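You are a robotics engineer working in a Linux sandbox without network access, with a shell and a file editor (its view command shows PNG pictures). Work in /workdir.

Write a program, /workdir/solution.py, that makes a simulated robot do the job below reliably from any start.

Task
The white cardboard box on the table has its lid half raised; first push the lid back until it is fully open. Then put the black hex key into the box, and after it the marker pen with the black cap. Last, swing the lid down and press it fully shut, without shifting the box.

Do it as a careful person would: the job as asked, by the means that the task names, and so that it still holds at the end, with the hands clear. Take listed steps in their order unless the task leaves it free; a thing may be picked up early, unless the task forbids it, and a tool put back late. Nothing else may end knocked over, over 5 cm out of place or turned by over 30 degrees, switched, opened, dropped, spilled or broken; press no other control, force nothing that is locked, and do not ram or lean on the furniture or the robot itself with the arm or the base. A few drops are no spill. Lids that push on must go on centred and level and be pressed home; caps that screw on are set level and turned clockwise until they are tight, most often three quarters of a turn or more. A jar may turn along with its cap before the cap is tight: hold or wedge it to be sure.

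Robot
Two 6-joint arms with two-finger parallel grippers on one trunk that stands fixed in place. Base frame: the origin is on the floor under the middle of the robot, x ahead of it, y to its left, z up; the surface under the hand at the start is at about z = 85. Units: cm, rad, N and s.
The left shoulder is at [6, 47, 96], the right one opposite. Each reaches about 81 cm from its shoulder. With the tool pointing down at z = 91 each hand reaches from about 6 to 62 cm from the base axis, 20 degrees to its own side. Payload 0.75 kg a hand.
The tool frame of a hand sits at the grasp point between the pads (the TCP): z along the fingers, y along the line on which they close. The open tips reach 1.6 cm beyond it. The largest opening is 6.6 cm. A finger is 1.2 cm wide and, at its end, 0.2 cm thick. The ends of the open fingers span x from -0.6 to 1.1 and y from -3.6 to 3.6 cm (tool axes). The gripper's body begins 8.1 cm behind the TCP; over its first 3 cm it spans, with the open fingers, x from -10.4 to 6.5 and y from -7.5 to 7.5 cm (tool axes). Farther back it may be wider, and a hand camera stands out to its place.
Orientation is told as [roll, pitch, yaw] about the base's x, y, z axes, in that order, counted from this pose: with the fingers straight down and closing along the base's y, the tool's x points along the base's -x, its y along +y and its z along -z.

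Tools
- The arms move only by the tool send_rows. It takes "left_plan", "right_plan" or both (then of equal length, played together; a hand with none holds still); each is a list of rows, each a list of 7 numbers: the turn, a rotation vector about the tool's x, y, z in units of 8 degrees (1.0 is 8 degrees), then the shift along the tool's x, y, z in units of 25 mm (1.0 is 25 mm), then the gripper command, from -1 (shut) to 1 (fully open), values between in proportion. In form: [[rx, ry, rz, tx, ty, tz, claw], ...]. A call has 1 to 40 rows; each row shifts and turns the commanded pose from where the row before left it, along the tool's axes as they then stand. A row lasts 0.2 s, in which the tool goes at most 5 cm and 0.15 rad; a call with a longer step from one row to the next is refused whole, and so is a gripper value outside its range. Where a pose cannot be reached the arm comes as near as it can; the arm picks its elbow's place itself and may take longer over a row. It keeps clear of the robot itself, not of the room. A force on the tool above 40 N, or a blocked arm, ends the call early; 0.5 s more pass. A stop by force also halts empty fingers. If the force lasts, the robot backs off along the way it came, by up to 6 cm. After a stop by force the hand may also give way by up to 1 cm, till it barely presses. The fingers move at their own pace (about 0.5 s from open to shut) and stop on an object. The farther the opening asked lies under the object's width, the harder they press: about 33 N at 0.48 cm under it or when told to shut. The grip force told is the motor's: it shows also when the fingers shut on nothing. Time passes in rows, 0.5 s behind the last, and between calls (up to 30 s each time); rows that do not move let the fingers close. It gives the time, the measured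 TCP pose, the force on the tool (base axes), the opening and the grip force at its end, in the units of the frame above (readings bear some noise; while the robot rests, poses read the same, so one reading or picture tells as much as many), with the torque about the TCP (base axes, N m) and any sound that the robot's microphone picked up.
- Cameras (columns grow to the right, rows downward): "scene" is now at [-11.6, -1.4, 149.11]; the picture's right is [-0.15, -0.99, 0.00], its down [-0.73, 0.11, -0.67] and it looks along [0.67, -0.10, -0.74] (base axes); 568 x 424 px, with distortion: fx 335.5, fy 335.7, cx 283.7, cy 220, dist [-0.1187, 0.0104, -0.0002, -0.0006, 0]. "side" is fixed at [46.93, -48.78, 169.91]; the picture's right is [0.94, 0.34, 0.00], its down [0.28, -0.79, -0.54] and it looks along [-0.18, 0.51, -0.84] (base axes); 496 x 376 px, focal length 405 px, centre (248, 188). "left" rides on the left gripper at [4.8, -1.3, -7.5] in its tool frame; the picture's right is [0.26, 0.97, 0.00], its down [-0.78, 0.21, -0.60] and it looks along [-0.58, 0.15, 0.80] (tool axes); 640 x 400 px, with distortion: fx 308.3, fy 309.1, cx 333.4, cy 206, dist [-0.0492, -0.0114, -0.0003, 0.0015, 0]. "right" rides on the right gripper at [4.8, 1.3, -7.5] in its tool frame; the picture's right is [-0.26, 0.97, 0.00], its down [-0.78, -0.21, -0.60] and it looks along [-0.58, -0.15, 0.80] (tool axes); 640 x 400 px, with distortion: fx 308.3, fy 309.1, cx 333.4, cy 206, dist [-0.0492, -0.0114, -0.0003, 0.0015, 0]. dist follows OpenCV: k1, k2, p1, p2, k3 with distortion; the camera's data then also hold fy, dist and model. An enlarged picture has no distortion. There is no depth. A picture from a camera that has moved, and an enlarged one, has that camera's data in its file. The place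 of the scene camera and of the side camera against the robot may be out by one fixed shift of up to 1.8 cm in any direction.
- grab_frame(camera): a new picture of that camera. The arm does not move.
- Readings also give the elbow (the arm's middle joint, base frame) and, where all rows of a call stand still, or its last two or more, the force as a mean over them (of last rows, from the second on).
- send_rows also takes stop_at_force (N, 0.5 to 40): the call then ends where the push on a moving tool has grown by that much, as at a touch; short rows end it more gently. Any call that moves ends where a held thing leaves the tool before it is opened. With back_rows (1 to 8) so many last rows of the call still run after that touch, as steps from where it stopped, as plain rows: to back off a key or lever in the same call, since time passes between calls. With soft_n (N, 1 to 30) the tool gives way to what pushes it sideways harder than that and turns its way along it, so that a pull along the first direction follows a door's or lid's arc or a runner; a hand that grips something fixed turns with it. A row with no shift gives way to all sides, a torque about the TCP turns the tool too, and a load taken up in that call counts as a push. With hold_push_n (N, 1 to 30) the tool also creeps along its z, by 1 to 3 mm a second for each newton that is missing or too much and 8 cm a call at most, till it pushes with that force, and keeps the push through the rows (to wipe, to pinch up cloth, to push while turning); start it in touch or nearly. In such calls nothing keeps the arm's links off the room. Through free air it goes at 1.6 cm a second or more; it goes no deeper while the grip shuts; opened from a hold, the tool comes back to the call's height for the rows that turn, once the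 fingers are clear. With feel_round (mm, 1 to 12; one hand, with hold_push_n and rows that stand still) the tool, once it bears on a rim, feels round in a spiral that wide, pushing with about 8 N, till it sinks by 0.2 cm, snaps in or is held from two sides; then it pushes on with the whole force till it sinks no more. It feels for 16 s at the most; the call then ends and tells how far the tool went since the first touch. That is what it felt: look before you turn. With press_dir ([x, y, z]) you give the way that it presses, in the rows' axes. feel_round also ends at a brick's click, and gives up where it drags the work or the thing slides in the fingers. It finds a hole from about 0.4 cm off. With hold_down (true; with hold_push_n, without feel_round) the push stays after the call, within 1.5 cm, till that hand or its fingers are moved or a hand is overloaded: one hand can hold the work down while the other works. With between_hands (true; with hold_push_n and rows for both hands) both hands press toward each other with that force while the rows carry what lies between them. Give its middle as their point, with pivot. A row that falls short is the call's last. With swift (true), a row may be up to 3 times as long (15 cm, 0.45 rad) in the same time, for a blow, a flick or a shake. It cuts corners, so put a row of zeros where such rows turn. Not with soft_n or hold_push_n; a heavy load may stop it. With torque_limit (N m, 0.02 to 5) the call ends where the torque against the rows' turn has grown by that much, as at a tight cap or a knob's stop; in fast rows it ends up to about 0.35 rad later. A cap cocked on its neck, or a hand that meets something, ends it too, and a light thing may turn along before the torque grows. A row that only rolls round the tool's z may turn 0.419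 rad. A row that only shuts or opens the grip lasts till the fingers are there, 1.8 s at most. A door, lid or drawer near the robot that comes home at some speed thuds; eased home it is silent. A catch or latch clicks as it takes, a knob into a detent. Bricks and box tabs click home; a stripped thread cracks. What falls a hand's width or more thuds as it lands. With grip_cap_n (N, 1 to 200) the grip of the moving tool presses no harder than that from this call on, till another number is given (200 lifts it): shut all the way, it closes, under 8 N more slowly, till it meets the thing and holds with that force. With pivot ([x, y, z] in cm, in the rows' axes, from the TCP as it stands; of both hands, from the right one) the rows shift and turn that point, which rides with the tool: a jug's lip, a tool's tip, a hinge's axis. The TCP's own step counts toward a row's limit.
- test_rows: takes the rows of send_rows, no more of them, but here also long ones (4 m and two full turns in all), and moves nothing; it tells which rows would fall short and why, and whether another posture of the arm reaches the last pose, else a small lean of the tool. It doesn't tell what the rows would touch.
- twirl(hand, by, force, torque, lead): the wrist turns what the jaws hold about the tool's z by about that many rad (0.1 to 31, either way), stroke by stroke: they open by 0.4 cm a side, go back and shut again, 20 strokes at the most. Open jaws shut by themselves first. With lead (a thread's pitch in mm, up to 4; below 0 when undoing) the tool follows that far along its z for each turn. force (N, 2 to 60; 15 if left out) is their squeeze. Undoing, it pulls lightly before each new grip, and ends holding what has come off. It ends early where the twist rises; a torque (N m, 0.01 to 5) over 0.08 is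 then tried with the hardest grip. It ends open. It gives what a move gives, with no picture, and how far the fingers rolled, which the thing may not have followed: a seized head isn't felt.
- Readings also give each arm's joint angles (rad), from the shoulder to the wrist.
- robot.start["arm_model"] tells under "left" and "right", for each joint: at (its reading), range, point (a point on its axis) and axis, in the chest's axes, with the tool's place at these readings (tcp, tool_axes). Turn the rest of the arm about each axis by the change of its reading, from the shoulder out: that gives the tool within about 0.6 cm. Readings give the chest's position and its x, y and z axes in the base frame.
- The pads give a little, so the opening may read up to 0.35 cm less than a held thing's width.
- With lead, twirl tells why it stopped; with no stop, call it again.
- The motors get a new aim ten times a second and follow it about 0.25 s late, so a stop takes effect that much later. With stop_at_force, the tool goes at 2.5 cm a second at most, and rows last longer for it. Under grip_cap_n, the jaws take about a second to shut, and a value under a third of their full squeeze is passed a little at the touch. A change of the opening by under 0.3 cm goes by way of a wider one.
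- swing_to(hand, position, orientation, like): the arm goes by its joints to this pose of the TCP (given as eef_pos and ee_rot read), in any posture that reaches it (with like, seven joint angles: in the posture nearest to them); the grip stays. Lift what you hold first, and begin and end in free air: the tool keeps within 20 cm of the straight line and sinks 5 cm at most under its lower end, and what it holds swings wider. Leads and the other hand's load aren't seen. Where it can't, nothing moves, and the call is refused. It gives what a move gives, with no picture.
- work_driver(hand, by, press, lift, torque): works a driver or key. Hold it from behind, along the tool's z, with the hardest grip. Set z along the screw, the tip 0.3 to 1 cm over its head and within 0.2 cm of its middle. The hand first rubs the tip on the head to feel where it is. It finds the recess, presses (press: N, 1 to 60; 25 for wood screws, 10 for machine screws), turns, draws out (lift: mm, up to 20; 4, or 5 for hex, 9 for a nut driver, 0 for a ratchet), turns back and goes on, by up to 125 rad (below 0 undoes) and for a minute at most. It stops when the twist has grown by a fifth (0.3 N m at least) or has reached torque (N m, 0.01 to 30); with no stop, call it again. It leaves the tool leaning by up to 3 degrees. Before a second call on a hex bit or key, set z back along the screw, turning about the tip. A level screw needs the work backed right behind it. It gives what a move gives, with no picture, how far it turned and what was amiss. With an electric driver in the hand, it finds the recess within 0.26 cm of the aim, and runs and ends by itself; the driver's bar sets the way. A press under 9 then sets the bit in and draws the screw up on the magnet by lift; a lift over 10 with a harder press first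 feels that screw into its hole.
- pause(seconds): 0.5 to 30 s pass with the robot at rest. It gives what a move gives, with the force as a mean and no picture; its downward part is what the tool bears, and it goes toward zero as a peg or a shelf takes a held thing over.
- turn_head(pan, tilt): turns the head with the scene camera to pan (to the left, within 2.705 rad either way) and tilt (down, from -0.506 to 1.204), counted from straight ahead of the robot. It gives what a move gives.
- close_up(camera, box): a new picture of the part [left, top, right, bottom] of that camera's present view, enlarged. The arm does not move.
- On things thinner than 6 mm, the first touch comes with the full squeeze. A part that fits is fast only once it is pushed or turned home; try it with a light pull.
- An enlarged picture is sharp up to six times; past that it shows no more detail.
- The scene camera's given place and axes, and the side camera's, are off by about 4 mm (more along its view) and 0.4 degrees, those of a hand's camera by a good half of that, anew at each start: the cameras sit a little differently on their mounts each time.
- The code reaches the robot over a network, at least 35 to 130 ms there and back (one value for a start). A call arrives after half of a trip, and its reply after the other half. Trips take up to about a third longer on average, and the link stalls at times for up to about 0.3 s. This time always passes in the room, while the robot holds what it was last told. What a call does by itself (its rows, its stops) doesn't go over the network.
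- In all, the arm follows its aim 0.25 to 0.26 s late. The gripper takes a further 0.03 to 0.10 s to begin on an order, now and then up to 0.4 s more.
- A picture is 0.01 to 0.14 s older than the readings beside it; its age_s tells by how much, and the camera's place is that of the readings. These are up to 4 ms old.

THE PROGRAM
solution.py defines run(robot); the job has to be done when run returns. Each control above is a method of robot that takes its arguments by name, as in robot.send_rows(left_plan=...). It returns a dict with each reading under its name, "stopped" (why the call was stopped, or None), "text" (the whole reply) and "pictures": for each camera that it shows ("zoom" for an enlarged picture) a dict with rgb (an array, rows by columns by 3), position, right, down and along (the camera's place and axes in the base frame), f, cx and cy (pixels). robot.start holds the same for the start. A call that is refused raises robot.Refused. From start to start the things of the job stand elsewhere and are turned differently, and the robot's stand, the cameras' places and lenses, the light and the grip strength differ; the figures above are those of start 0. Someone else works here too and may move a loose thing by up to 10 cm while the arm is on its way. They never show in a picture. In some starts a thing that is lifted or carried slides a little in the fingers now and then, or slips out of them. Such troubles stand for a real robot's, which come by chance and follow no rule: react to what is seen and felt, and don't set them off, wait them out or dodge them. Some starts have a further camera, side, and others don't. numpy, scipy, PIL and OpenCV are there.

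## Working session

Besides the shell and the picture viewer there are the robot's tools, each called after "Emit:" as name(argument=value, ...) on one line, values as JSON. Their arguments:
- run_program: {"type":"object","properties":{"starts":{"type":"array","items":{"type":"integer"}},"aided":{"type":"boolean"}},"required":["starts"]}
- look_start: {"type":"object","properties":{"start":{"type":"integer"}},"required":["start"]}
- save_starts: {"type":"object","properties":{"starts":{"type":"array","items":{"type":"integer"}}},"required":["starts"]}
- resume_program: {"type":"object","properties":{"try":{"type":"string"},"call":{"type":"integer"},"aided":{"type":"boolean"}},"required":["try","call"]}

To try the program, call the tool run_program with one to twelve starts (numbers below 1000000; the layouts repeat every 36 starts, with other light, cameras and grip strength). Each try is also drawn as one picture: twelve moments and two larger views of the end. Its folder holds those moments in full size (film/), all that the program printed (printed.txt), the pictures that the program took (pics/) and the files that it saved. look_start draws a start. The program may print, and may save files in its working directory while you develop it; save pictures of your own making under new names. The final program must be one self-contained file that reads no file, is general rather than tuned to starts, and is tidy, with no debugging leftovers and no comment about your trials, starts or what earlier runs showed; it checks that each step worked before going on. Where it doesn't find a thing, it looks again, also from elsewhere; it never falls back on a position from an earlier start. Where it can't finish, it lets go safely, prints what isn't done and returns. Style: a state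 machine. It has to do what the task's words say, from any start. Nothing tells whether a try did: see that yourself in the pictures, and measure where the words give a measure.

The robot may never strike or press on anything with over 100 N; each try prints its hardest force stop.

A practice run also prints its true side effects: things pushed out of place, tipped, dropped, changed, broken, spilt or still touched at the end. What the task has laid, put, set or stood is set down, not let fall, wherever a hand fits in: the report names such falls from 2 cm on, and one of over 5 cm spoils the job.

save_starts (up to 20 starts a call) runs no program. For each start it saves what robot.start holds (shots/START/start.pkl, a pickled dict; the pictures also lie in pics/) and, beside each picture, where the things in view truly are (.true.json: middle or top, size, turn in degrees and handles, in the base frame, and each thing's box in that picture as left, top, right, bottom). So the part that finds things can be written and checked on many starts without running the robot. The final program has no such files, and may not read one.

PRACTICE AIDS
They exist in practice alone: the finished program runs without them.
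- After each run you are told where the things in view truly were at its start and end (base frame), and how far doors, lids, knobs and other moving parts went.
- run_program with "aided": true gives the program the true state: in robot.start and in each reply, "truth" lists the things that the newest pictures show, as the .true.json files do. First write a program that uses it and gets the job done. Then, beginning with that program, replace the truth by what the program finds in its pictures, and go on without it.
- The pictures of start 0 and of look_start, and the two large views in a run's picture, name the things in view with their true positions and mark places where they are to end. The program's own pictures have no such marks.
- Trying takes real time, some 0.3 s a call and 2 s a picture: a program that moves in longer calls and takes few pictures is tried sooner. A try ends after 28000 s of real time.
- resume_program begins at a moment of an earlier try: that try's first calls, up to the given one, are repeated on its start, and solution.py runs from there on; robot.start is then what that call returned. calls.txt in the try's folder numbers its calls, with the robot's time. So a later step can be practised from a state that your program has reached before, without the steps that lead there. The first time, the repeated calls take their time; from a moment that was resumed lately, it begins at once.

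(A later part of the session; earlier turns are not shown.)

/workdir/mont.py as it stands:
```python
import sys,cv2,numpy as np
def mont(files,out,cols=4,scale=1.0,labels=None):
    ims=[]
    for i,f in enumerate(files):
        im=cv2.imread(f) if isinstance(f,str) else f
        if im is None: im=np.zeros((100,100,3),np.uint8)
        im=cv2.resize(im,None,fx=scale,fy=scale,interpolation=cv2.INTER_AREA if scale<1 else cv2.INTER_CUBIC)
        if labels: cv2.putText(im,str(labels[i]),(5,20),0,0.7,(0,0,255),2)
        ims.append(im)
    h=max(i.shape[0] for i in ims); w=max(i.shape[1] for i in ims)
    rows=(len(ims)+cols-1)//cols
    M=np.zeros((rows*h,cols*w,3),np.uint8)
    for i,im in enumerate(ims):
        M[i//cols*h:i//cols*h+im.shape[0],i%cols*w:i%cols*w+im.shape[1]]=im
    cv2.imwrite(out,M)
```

```bash
cd /workdir; awk 'NR<=2 || NR%2==0' runs/009_start0/out.txt | sed 's/  */ /g; s/box //; s/want //' | cut -c1-130 | head -90
```

```text
[3.7, 2.8, 1.9, 1.1, 0.3, -0.5, -1.2, -1.9, -2.5, -3.1, -3.5, -4.0, -4.3, -4.5, -4.6, -4.7]
[-3.89 -8.99 11.59] err [ 0.02 -0.32 0.52] lid 74.9 [43.9, 7.6, 89.3] -108.0 0 F [3.1, -2.8, 8.0] []
[-4. -7.1 7.93] err [0.03 0.02 0.11] lid 74.9 [43.9, 7.6, 89.3] -108.0 0 F [3.4, -2.9, 7.6] []
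[-4. -4.7 8.62] err [-0.06 0.06 -0.09] lid 79.4 [43.9, 7.6, 89.3] -108.0 0 F [-20.4, 18.1, -11.2] []
[-4. -2.83 9.12] err [ 0.04 0.05 -0. ] lid 89.8 [43.9, 7.6, 89.3] -108.0 0 F [-24.4, 17.7, -12.1] []
[-4. -0.98 9.24] err [ 0.06 0.04 -0.04] lid 99.2 [43.9, 7.6, 89.3] -108.0 0 F [-24.9, 20.0, -13.4] []
[-4. 0.94 8.97] err [-1.05 0.3 0.28] lid 102.0 [43.9, 7.6, 89.3] -108.0 0 F [-4.3, 3.3, 1.4] []
[-4. 2.77 8.3 ] err [-2.59 0.73 -0.33] lid 103.3 [43.9, 7.6, 89.3] -108.0 0 F [-0.1, -0.7, 0.6] []
[-4. 4.44 7.23] err [-3.95 1.11 -0.43] lid 107.3 [43.9, 7.6, 89.3] -108.0 0 F [3.8, -3.6, -4.6] []
[-4. 5.86 5.81] err [-4.76 1.43 -0.05] lid 111.3 [43.9, 7.6, 89.3] -108.0 0 F [2.0, -2.3, -5.0] []
[-4. 6.66 4.51] err [-5.01 1.51 1.33] lid 113.7 [43.9, 7.6, 89.3] -108.0 0 F [-7.7, 5.8, 0.0] []
[-3.88 2.87 2.41] err [-4.71 1.48 0.99] lid 150.0 [43.9, 7.6, 89.3] -108.0 0 F [8.7, -8.1, -0.2] []
[-3.95 5.24 3.22] err [-5. 1.6 -0.06] lid 150.0 [43.9, 7.6, 89.3] -108.0 0 F [-24.6, 20.2, -10.1] []
[-4. 7.03 3.83] err [-5.02 1.46 -0.04] lid 150.0 [43.9, 7.6, 89.3] -108.0 0 F [-26.0, 18.6, -9.9] []
[-3.91 4.52 3.64] err [-5.03 1.55 1.3 ] lid 150.0 [43.9, 7.6, 89.3] -108.0 0 F [-23.8, 19.2, -10.7] []
[-4. 7.23 3.48] err [-4.95 1.53 0.07] lid 150.0 [43.9, 7.6, 89.3] -108.0 0 F [-25.7, 20.7, -9.6] []
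[-3.96 4.74 3.34] err [-5.06 1.57 1.61] lid 150.0 [43.9, 7.6, 89.3] -108.0 0 F [-23.3, 19.3, -10.0] []
[-4. 7.43 3.13] err [-5.01 1.44 -0.05] lid 150.0 [43.9, 7.6, 89.3] -108.0 0 F [-25.4, 19.3, -8.6] []
[-3.91 3.53 5.36] err [-5.01 1.72 1.59] lid 150.0 [43.8, 7.6, 89.3] -108.0 0 F [-23.1, 18.6, -11.3] []
[-4. 4.83 7.64] err [-4.93 1.58 0. ] lid 150.0 [43.8, 7.6, 89.3] -108.0 0 F [-26.0, 20.3, -11.6] []
[-4. 6.83 4.17] err [-6.83 2.2 3.47] lid 150.0 [43.8, 7.6, 89.3] -108.0 0 F [-1.9, 2.6, -0.1] []
[-5.9, -5.7, -5.5, -5.1, -4.8, -4.3, -3.8, -3.2, -2.6, -1.9, -1.2, -0.4, 0.4, 1.2, 2.1, 3.0, 3.9]
[-6.41 3.05 7.13] err [-5.07 1.65 0.05] lid 150.0 [43.8, 7.6, 89.3] -108.0 0 F [-19.9, 11.5, -7.7] []
[-6.02 7.28 4.19] err [-5.56 1.91 -0.04] lid 150.0 [43.8, 7.6, 89.3] -108.0 0 F [-4.2, 1.0, 0.7] []
[-6.16 2.99 3.76] err [-41.4 14.7 -1.91] lid 150.0 [43.7, 7.7, 89.3] -108.0 0 F [3.0, -4.8, 3.4] []
[-6.01 5.65 3.82] err [-41.55 15.2 0.1 ] lid 150.0 [43.7, 7.7, 89.3] -108.0 0 F [-6.2, 6.7, -8.6] []
[-5.97 5.5 5.03] err [-41.41 15.07 -0.42] lid 150.0 [43.7, 7.7, 89.3] -108.0 0 F [2.1, -1.5, -10.0] []
[-5.97 4.19 6.46] err [-41.46 15.01 -0.05] lid 150.0 [43.7, 7.7, 89.3] -108.0 0 F [2.2, -1.7, -9.8] []
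[-5.97 2.66 7.63] err [-41.56 15.12 -0.05] lid 150.0 [43.7, 7.7, 89.3] -108.0 0 F [2.2, -2.2, -10.0] []
[-5.97 0.94 8.53] err [-41.6 15. 0.01] lid 150.0 [43.7, 7.7, 89.3] -108.0 0 F [2.7, -3.3, -7.8] []
[-5.97 -0.9 9.11] err [-41.62 14.81 0.14] lid 150.0 [43.7, 7.7, 89.3] -108.0 0 F [3.3, -6.4, -1.2] []
[-5.97 -2.82 9.36] err [-41.63 14.73 -0.08] lid 150.0 [43.7, 7.7, 89.3] -108.0 0 F [2.2, -11.0, 5.9] []
[-5.97 -4.75 9.27] err [-41.73 14.67 -0.02] lid 150.0 [43.7, 7.7, 89.3] -108.0 0 F [1.5, -10.6, 6.8] []
[-5.97 -6.63 8.86] err [-41.72 14.84 -0.05] lid 150.0 [43.7, 7.7, 89.3] -108.0 0 F [0.4, -9.6, 8.0] []
[ -7.11 -48.45 8.69] err [-29.88 10.33 -2.59] lid 150.0 [43.7, 7.7, 89.3] -108.0 0 F [12.9, 1.3, -6.2] []
[ -6.97 -42.92 8.69] err [-30.34 10.38 -1.36] lid 150.0 [43.7, 7.7, 89.3] -108.0 0 F [-13.8, -0.6, 4.6] []
[ -6.82 -37.39 8.69] err [-30.21 10.46 -0.89] lid 150.0 [43.7, 7.7, 89.3] -108.0 0 F [-12.0, -1.8, 6.5] []
[ -6.67 -31.86 8.7 ] err [-30.32 10.55 -0.45] lid 150.0 [43.7, 7.7, 89.3] -108.0 0 F [-9.9, -2.5, 7.7] []
[ -6.52 -26.33 8.7 ] err [-30.34 10.66 -0.09] lid 150.0 [43.7, 7.7, 89.3] -108.0 0 F [-7.5, -5.0, 7.9] []
[ -6.37 -20.8 8.7 ] err [-30.31 10.78 -0.01] lid 150.0 [43.7, 7.7, 89.3] -108.0 0 F [-4.2, -2.5, 1.9] []
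[ -6.23 -15.27 8.71] err [-30.34 11.21 0.1 ] lid 150.0 [43.7, 7.7, 89.3] -108.0 0 F [-2.3, 9.1, -7.4] []
[-6.08 -9.74 8.71] err [-30.32 11.14 0.01] lid 150.0 [43.7, 7.7, 89.3] -108.0 0 F [-5.2, 8.5, -6.8] []
[-5.97 -5.6 9.96] err [-30.29 11.1 0.15] lid 150.0 [43.7, 7.7, 89.3] -108.0 0 F [-5.2, 7.2, -9.4] []
[-5.97 -5.6 13.71] err [-30.38 11.13 0.1 ] lid 150.0 [43.7, 7.7, 89.3] -108.0 0 F [-4.0, 6.6, -10.2] []
[ -3.41 -32.34 14.44] err [-30.76 10.57 -1.54] lid 150.0 [43.7, 7.7, 89.3] -108.0 0 F [-13.9, -3.7, 7.0] []
[ -3. -26.93 13.57] err [-30.66 10.64 -0.17] lid 150.0 [43.7, 7.7, 89.3] -108.0 0 F [-10.7, -5.5, 8.0] []
[ -2.59 -21.52 12.71] err [-30.55 10.63 0.17] lid 150.0 [43.7, 7.7, 89.3] -108.0 0 F [-7.6, -6.9, 8.4] []
[ -2.18 -16.11 11.85] err [-30.42 10.91 0.15] lid 150.0 [43.7, 7.7, 89.3] -108.0 0 F [-3.1, -1.7, 2.3] []
[ -1.77 -10.7 11. ] err [-30.26 11.22 -0. ] lid 150.0 [43.7, 7.7, 89.3] -108.0 0 F [-0.5, 10.4, -6.3] []
[-1.36 -5.29 10.16] err [-30.36 11.17 0.17] lid 150.0 [43.7, 7.7, 89.3] -108.0 0 F [-3.9, 11.4, -7.0] []
[-1. -0.56 9.43] err [-30.29 11.05 0.1 ] lid 150.0 [43.7, 7.7, 89.3] -108.0 0 F [-5.6, 11.1, -9.0] []
[ -2.08 -31.33 9.5 ] err [-30.27 10.69 -0.69] lid 150.0 [43.7, 7.7, 89.3] -108.0 0 F [3.7, 4.7, -9.1] []
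[ -2.03 -29.96 9.46] err [-30.6 10.5 -0.42] lid 150.0 [43.7, 7.7, 89.3] -108.0 0 F [-10.5, -7.8, 5.5] []
[ -1.98 -28.58 9.42] err [-30.53 10.58 -0.37] lid 150.0 [43.7, 7.7, 89.3] -108.0 0 F [-9.1, -8.0, 7.1] []
[ -1.92 -27.2 9.39] err [-30.52 10.53 -0.27] lid 150.0 [43.7, 7.7, 89.3] -108.0 0 F [-9.5, -9.1, 7.0] []
[ -1.87 -25.83 9.35] err [-30.51 10.57 -0.23] lid 150.0 [43.7, 7.7, 89.3] -108.0 0 F [-8.4, -9.2, 7.7] []
[ -1.82 -24.45 9.32] err [-30.49 10.57 -0.19] lid 150.0 [43.7, 7.7, 89.3] -108.0 0 F [-7.5, -9.7, 4.4] []
[ -1.77 -23.08 9.28] err [-30.41 10.54 -0.12] lid 150.0 [43.7, 7.7, 89.3] -108.0 0 F [-5.8, -8.8, 4.5] []
[ -1.72 -21.7 9.25] err [-30.48 10.58 -0.1 ] lid 150.0 [43.7, 7.7, 89.3] -108.0 0 F [-5.9, -8.4, 5.4] []
[ -1.67 -20.33 9.21] err [-30.44 10.53 -0.08] lid 150.0 [43.7, 7.7, 89.3] -108.0 0 F [-4.8, -9.0, 5.4] []
[ -1.62 -18.95 9.17] err [-30.39 10.64 0.01] lid 150.0 [43.7, 7.7, 89.3] -108.0 0 F [-3.4, -7.5, 3.7] []
[ -1.56 -17.57 9.14] err [-30.32 10.74 0.03] lid 150.0 [43.7, 7.7, 89.3] -108.0 0 F [-2.2, -5.6, 2.6] []
[ -1.51 -16.2 9.1 ] err [-30.28 10.9 0.11] lid 150.0 [43.7, 7.7, 89.3] -108.0 0 F [-1.6, 1.3, -0.2] []
[ -1.46 -14.82 9.07] err [-30.23 11.08 -0.02] lid 150.0 [43.7, 7.7, 89.3] -108.0 0 F [0.3, 11.1, -6.2] []
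[ -1.41 -13.45 9.03] err [-30.27 11.06 0.05] lid 150.0 [43.7, 7.7, 89.3] -108.0 0 F [-1.2, 11.1, -6.1] []
[ -1.36 -12.07 9. ] err [-30.37 11.05 0.07] lid 150.0 [43.7, 7.7, 89.3] -108.0 0 F [-1.9, 10.7, -6.7] []
[ -1.31 -10.69 8.96] err [-30.41 11.2 0.04] lid 150.0 [43.7, 7.7, 89.3] -108.0 0 F [-2.0, 10.7, -6.2] []
[-1.26 -9.32 8.92] err [-30.35 11.12 0.05] lid 150.0 [43.7, 7.7, 89.3] -108.0 0 F [-2.4, 11.3, -5.5] []
[-1.21 -7.94 8.89] err [-30.36 11.21 0.08] lid 150.0 [43.7, 7.7, 89.3] -108.0 0 F [-2.9, 10.8, -6.1] []
[-1.15 -6.57 8.85] err [-30.35 11.25 0.06] lid 150.0 [43.7, 7.7, 89.3] -108.0 0 F [-3.0, 11.1, -5.9] []
[-1.1 -5.19 8.82] err [-30.42 11.21 0.02] lid 150.0 [43.7, 7.7, 89.3] -108.0 0 F [-4.2, 11.8, -5.6] []
[-1.05 -3.81 8.78] err [-30.41 11.25 -0.02] lid 150.0 [43.7, 7.7, 89.3] -108.0 0 F [-4.2, 11.2, -5.2] []
[-1. -2.44 8.75] err [-30.37 11.23 0.06] lid 150.0 [43.7, 7.7, 89.3] -108.0 0 F [-5.3, 11.3, -6.0] []
[-1. -3.35 8.49] err [-30.05 10.75 -0.1 ] lid 150.0 [43.7, 7.7, 89.3] -108.0 0 F [3.3, -7.9, 6.3] []
[-1. -4.15 8.18] err [-30.03 10.55 -0.19] lid 150.0 [43.7, 7.7, 89.3] -108.0 0 F [5.5, -13.7, 3.7] []
[-1. -4.87 7.83] err [-30.02 10.48 -0.05] lid 150.0 [43.7, 7.7, 89.3] -108.0 0 F [5.2, -13.1, 4.6] []
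[-1. -5.61 7.39] err [-30.07 10.65 0.09] lid 150.0 [43.7, 7.7, 89.3] -108.0 0 F [4.5, -13.8, 6.4] []
[-1. -6.27 6.91] err [-30.08 10.63 -0.07] lid 150.0 [43.7, 7.7, 89.3] -108.0 0 F [3.9, -14.0, 5.7] []
[-1. -6.92 6.33] err [-30.1 10.64 -0.02] lid 150.0 [43.7, 7.7, 89.3] -108.0 0 F [4.3, -13.1, 5.2] []
[-1. -7.52 5.69] err [-29.99 10.61 0.01] lid 150.0 [43.7, 7.7, 89.3] -108.0 0 F [3.4, -14.2, 4.8] []
[-1. -8.06 5. ] err [-29.98 10.64 -0.05] lid 150.0 [43.7, 7.7, 89.3] -108.0 0 F [2.7, -14.1, 4.5] []
[-1. -8.51 4.3 ] err [-30.04 10.57 0.02] lid 150.0 [43.7, 7.7, 89.3] -108.0 0 F [3.1, -13.0, 4.7] []
[-1. -8.92 3.51] err [-29.96 10.61 -0.03] lid 150.0 [43.7, 7.7, 89.3] -108.0 0 F [4.0, -12.5, 4.6] []
[-1. -9.26 2.69] err [-29.97 10.58 0.13] lid 150.0 [43.7, 7.7, 89.3] -108.0 0 F [1.9, -8.7, 4.7] []
[-1. -9.52 1.83] err [-29.89 10.6 0.15] lid 150.0 [43.7, 7.7, 89.3] -108.0 0 F [1.6, -5.9, 6.9] []
[-1. -9.7 0.95] err [-29.84 10.57 0.01] lid 150.0 [43.7, 7.7, 89.3] -108.0 0 F [0.3, -1.0, 7.8] []
[-1. -9.8 0.1] err [-29.82 10.48 0.01] lid 150.0 [43.7, 7.7, 89.3] -108.0 0 F [0.6, -0.9, 8.5] []
[-1. -9.8 0.1] err [-29.84 10.46 -0.62] lid 150.0 [43.7, 7.7, 89.3] -108.0 0 F [0.2, -1.0, 8.3] []
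[-1. -9.8 0.1] err [-29.83 10.49 -1.1 ] lid 150.0 [43.7, 7.7, 89.3] -108.0 0 F [1.4, -1.5, 8.3] []
[-1. -9.8 0.1] err [-29.83 10.45 -1.64] lid 150.0 [43.7, 7.7, 89.3] -108.0 0 F [1.7, -2.0, 8.3] []
```

```bash
cd /workdir; python3 -c "
from mont import *
import glob
z=sorted(glob.glob('runs/009_start0/pics/*zoom.png'))+sorted(glob.glob('runs/009_start0/pics/*left.png'))[1:]
mont(z,'v/a.png',3,0.75)"
```

```text
(no output)
```

View /workdir/v/a.png

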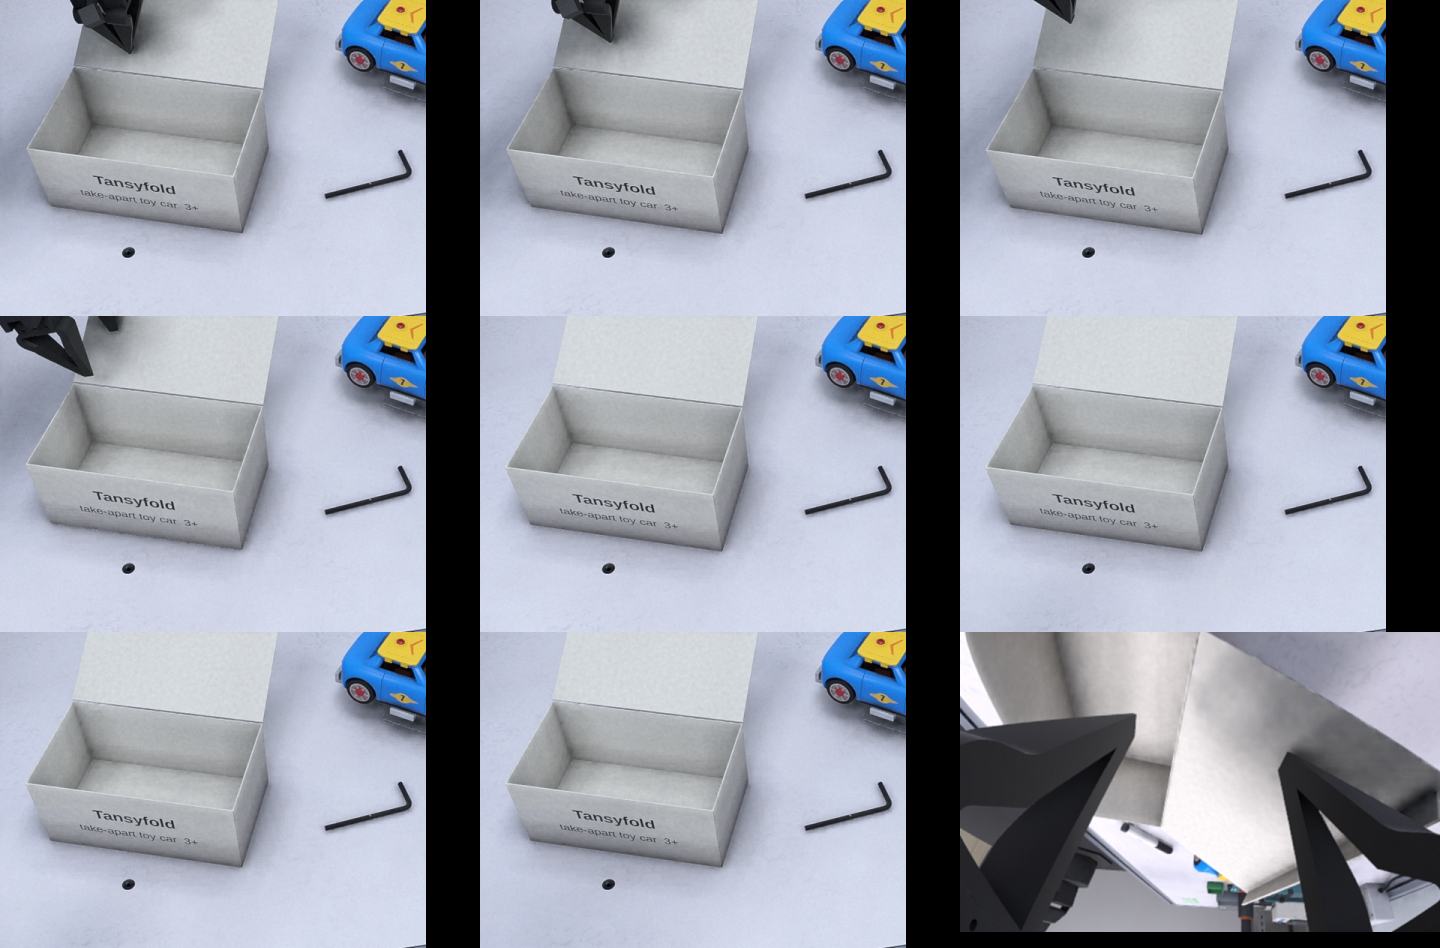

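```bash
cd /workdir && ls -la . src && cat src/a_head.py src/b_view.py src/c_box.py
```

```text
.:
total 176
drwxr-xr-x  8 agent agent  4096 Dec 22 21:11 .
drwxr-xr-x 22 root  root   4096 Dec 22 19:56 ..
-rw-r--r--  1 agent agent 42648 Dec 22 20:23 cal.pkl
-rw-r--r--  1 agent agent  1022 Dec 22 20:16 dev.py
-rw-r--r--  1 agent agent  1169 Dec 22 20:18 exp1.py
-rw-r--r--  1 agent agent   842 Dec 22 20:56 exp2.py
-rw-r--r--  1 agent agent   902 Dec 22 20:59 exp3.py
-rw-r--r--  1 agent agent  2946 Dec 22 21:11 exp4.py
-rw-r--r--  1 agent agent  2549 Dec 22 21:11 exp_base.py
-rw-r--r--  1 agent agent   713 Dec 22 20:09 mont.py
drwxr-xr-x  2 agent agent  4096 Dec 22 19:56 pics
drwxr-xr-x 12 agent agent  4096 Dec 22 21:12 runs
drwxr-xr-x 42 agent agent  4096 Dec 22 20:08 shots
-rw-r--r--  1 agent agent 31776 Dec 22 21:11 solution.py
drwxr-xr-x  2 agent agent  4096 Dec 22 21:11 src
drwxr-xr-x  3 agent agent  4096 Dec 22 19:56 start0
-rw-r--r--  1 agent agent   563 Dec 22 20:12 t1.py
-rw-r--r--  1 agent agent   697 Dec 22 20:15 t2.py
-rw-r--r--  1 agent agent   614 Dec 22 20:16 t3.py
-rw-r--r--  1 agent agent  1215 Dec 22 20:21 t4.py
-rw-r--r--  1 agent agent  1210 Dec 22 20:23 t5.py
-rw-r--r--  1 agent agent   617 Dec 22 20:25 t6.py
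-rw-r--r--  1 agent agent   642 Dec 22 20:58 t7.py
-rw-r--r--  1 agent agent   940 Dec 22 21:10 t8.py
-rw-r--r--  1 agent agent   983 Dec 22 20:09 tab.py
drwxr-xr-x  2 agent agent  4096 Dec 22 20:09 v

src:
total 48
drwxr-xr-x 2 agent agent  4096 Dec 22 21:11 .
drwxr-xr-x 8 agent agent  4096 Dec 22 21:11 ..
-rw-r--r-- 1 agent agent   701 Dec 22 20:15 a_head.py
-rw-r--r-- 1 agent agent  3799 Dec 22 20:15 b_view.py
-rw-r--r-- 1 agent agent  4489 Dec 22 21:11 c_box.py
-rw-r--r-- 1 agent agent 11056 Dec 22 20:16 d_fit.py
-rw-r--r-- 1 agent agent  4449 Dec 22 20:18 e_kin.py
-rw-r--r-- 1 agent agent  1787 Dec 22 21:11 f_shape.py
import itertools

import cv2
import numpy as np
from scipy import ndimage
from scipy.spatial.transform import Rotation

TABLE = 85.0
UP = np.array([0.0, 0.0, 1.0])
HANDS = ("left", "right")


def unit(v):
    v = np.asarray(v, float)
    return v / max(np.linalg.norm(v), 1e-12)


def wrap(angle):
    return (angle + np.pi) % (2 * np.pi) - np.pi


def heading(angle):
    return np.array([np.cos(angle), np.sin(angle), 0.0])


def rot(vector):
    return Rotation.from_rotvec(vector).as_matrix()


def rot_z(angle):
    c, s = np.cos(angle), np.sin(angle)
    return np.array([[c, -s, 0.0], [s, c, 0.0], [0.0, 0.0, 1.0]])


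def rot_vector(matrix):
    return Rotation.from_matrix(matrix).as_rotvec()
# ---------------------------------------------------------------- pictures

class View:
    """An undistorted picture with its pinhole camera."""

    def __init__(self, picture):
        self.rgb = np.ascontiguousarray(picture["rgb"], np.uint8)
        self.f, self.cx, self.cy = picture["f"], picture["cx"] - 0.5, picture["cy"] - 0.5
        self.position = np.array(picture["position"], float)
        axes = np.array([picture["right"], picture["down"], picture["along"]], float)
        left, _, right = np.linalg.svd(axes)
        self.axes = left @ right
        self.valid = np.ones(self.rgb.shape[:2], bool)
        if picture.get("dist") is not None:
            self._undistort(picture.get("fy", self.f), np.array(picture["dist"], float))
        self.height, self.width = self.valid.shape

    def _undistort(self, fy, dist):
        height, width = self.valid.shape
        lens = np.array([[self.f, 0, self.cx], [0, fy, self.cy], [0, 0, 1]])
        pad = 24
        self.cx, self.cy = self.cx + pad, self.cy + pad
        pinhole = np.array([[self.f, 0, self.cx], [0, self.f, self.cy], [0, 0, 1]])
        u, v = cv2.initUndistortRectifyMap(lens, dist, None, pinhole, (width + 2 * pad, height + 2 * pad), cv2.CV_32FC1)
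        self.rgb = cv2.remap(self.rgb, u, v, cv2.INTER_LINEAR, borderMode=cv2.BORDER_REPLICATE)
        self.valid = (u >= 0) & (u <= width - 1) & (v >= 0) & (v <= height - 1)

    def moved(self, turn=np.zeros(3), shift=np.zeros(3), about=None):
        """The same picture, its camera turned about a point and then shifted."""
        other = object.__new__(View)
        other.__dict__.update(self.__dict__)
        about = self.position if about is None else about
        matrix = rot(turn)
        other.position = about + matrix @ (self.position - about) + shift
        other.axes = self.axes @ matrix.T
        return other

    def project(self, points):
        local = (np.asarray(points, float) - self.position) @ self.axes.T
        depth = np.maximum(local[..., 2:], 1e-3)
        return local[..., :2] / depth * self.f + (self.cx, self.cy)

    def rays(self, pixels):
        flat = (np.asarray(pixels, float) - (self.cx, self.cy)) / self.f
        return flat @ self.axes[:2] + self.axes[2]

    def on_plane(self, pixels, height):
        rays = self.rays(pixels)
        return self.position + rays * ((height - self.position[2]) / np.minimum(rays[..., 2:], -1e-3))

    def inside(self, pixels, border=0):
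        u, v = pixels[..., 0], pixels[..., 1]
        return (u >= border) & (u <= self.width - 1 - border) & (v >= border) & (v <= self.height - 1 - border)

    def lookup(self, image, pixels, outside=0):
        """Nearest-pixel values of an image of this view."""
        u = np.clip(np.rint(pixels[..., 0]), 0, self.width - 1).astype(int)
        v = np.clip(np.rint(pixels[..., 1]), 0, self.height - 1).astype(int)
        return np.where(self.inside(pixels), image[v, u], outside)

    def tones(self, blur):
        """Log brightness, warmth (yellow against blue) and redness (red against green)."""
        smooth = np.log(cv2.GaussianBlur(self.rgb.astype(np.float32), (0, 0), blur) + 4)
        red, green, blue = cv2.split(smooth)
        return 0.3 * red + 0.5 * green + 0.2 * blue, 0.4 * red + 0.6 * green - blue, red - green


def sample(image, pixels):
    """Bilinear values of an image at a two-dimensional array of pixels."""
    pixels = np.clip(pixels, -1e4, 1e4).astype(np.float32)
    return cv2.remap(image, pixels[..., 0], pixels[..., 1], cv2.INTER_LINEAR, borderMode=cv2.BORDER_REPLICATE)


def grow(mask, radius):
    kernel = cv2.getStructuringElement(cv2.MORPH_ELLIPSE, (2 * radius + 1,) * 2)
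    return cv2.dilate(mask.astype(np.uint8), kernel) > 0


def shrink(mask, radius):
    return ~grow(~mask, radius)
# ---------------------------------------------------------------- the box

class Box:
    """The box in its own frame: origin under its middle, x along it, y toward the hinge."""

    HALF_LENGTH, HALF_WIDTH, HEIGHT = 9.75, 5.6, 8.6
    LID, FLAP, FLAP_INSET, FLAP_SETBACK = 11.1, 1.5, 0.6, 0.15
    HINGE = np.array([0.0, HALF_WIDTH, HEIGHT + 0.05])
    BODY, COVER = slice(0, 5), slice(5, 7)
    HALF_RAISED, OPEN = np.radians(75), np.radians(150)

    def __init__(self, x, y, yaw, lid):
        self.origin = np.array([x, y, TABLE])
        self.yaw, self.lid = yaw, lid
        self.axes = rot_z(yaw)

    def with_lid(self, lid):
        return Box(*self.origin[:2], self.yaw, lid)

    def to_world(self, points):
        return np.asarray(points) @ self.axes.T + self.origin

    def to_local(self, points):
        return (np.asarray(points) - self.origin) @ self.axes

    def lid_axes(self):
        """Directions from the hinge to the free edge, and out of the lid's inner face."""
        c, s = np.cos(self.lid), np.sin(self.lid)
        return np.array([0.0, -c, s]), np.array([0.0, -s, -c])

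    def panels(self):
        """Corner and two sides of each panel: four walls, floor, lid and flap."""
        a, b, h = self.HALF_LENGTH, self.HALF_WIDTH, self.HEIGHT
        out, inner = self.lid_axes()
        along, across, up = np.array([2 * a, 0, 0]), np.array([0, 2 * b, 0]), h * UP
        corner = np.array([-a, -b, 0])
        flap = self.HINGE + (self.LID - self.FLAP_SETBACK) * out + (self.FLAP_INSET - a, 0, 0)
        return np.array([
            (corner, along, up), (corner + across, along, up), (corner, across, up), (corner + along, across, up),
            (corner, along, across), (self.HINGE - along / 2, along, self.LID * out),
            (flap, along * (1 - self.FLAP_INSET / a), self.FLAP * inner)])

    def outline(self, spacing):
        """Points on the panels' edges in the box frame, and the edges' directions there."""
        panels = self.panels()
        lines = []
        for index, (corner, first, second) in enumerate(panels):
            sides = [(corner, first), (corner + second, first), (corner, second), (corner + first, second)]
            lines += (sides if index < 2 else sides[:2] if index < 4 else [] if index == 4 else sides[1:])
        points, directions = [], []
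        for start, side in lines:
            count = max(1, int(round(np.linalg.norm(side) / spacing)))
            points.append(start + np.outer((np.arange(count) + 0.5) / count, side))
            directions.append(np.tile(unit(side), (count, 1)))
        return np.vstack(points), np.vstack(directions)

    def hides(self, points, eye, slack=0.25):
        """Which points (box frame) a panel hides from the eye (box frame)."""
        rays = eye - points
        length = np.linalg.norm(rays, axis=1)
        hidden = np.zeros(len(points), bool)
        for corner, first, second in self.panels():
            normal = unit(np.cross(first, second))
            gap = (corner - points) @ normal
            rate = rays @ normal
            share = gap / np.where(np.abs(rate) < 1e-9, 1e-9, rate)
            hit = points + share[:, None] * rays - corner
            u, v = hit @ first / (first @ first), hit @ second / (second @ second)
            hidden |= ((share * length > slack) & (np.abs(gap) > 0.1) & (share < 1)
                       & (u > 0) & (u < 1) & (v > 0) & (v < 1))
        return hidden

    def silhouette(self, view):
        mask = np.zeros((view.height, view.width), np.uint8)
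        for corner, first, second in self.panels():
            quad = self.to_world([corner, corner + first, corner + first + second, corner + second])
            cv2.fillConvexPoly(mask, np.rint(np.clip(view.project(quad), -9e3, 9e3)).astype(np.int32), 1)
        return mask > 0

    def gaps(self, centres, radii, panels=slice(None)):
        """How far each ball (world frame) is from the nearest of these panels."""
        local = self.to_local(centres)
        nearest = np.full(local.shape[:-1], np.inf)
        for corner, first, second in self.panels()[panels]:
            sizes = np.array([np.linalg.norm(first), np.linalg.norm(second), 0.0])
            inside = (local - corner) @ np.array([unit(first), unit(second), unit(np.cross(first, second))]).T
            beyond = inside - np.clip(inside, 0, sizes)
            nearest = np.minimum(nearest, np.einsum("...i,...i", beyond, beyond))
        return np.sqrt(nearest) - radii - 0.05
```

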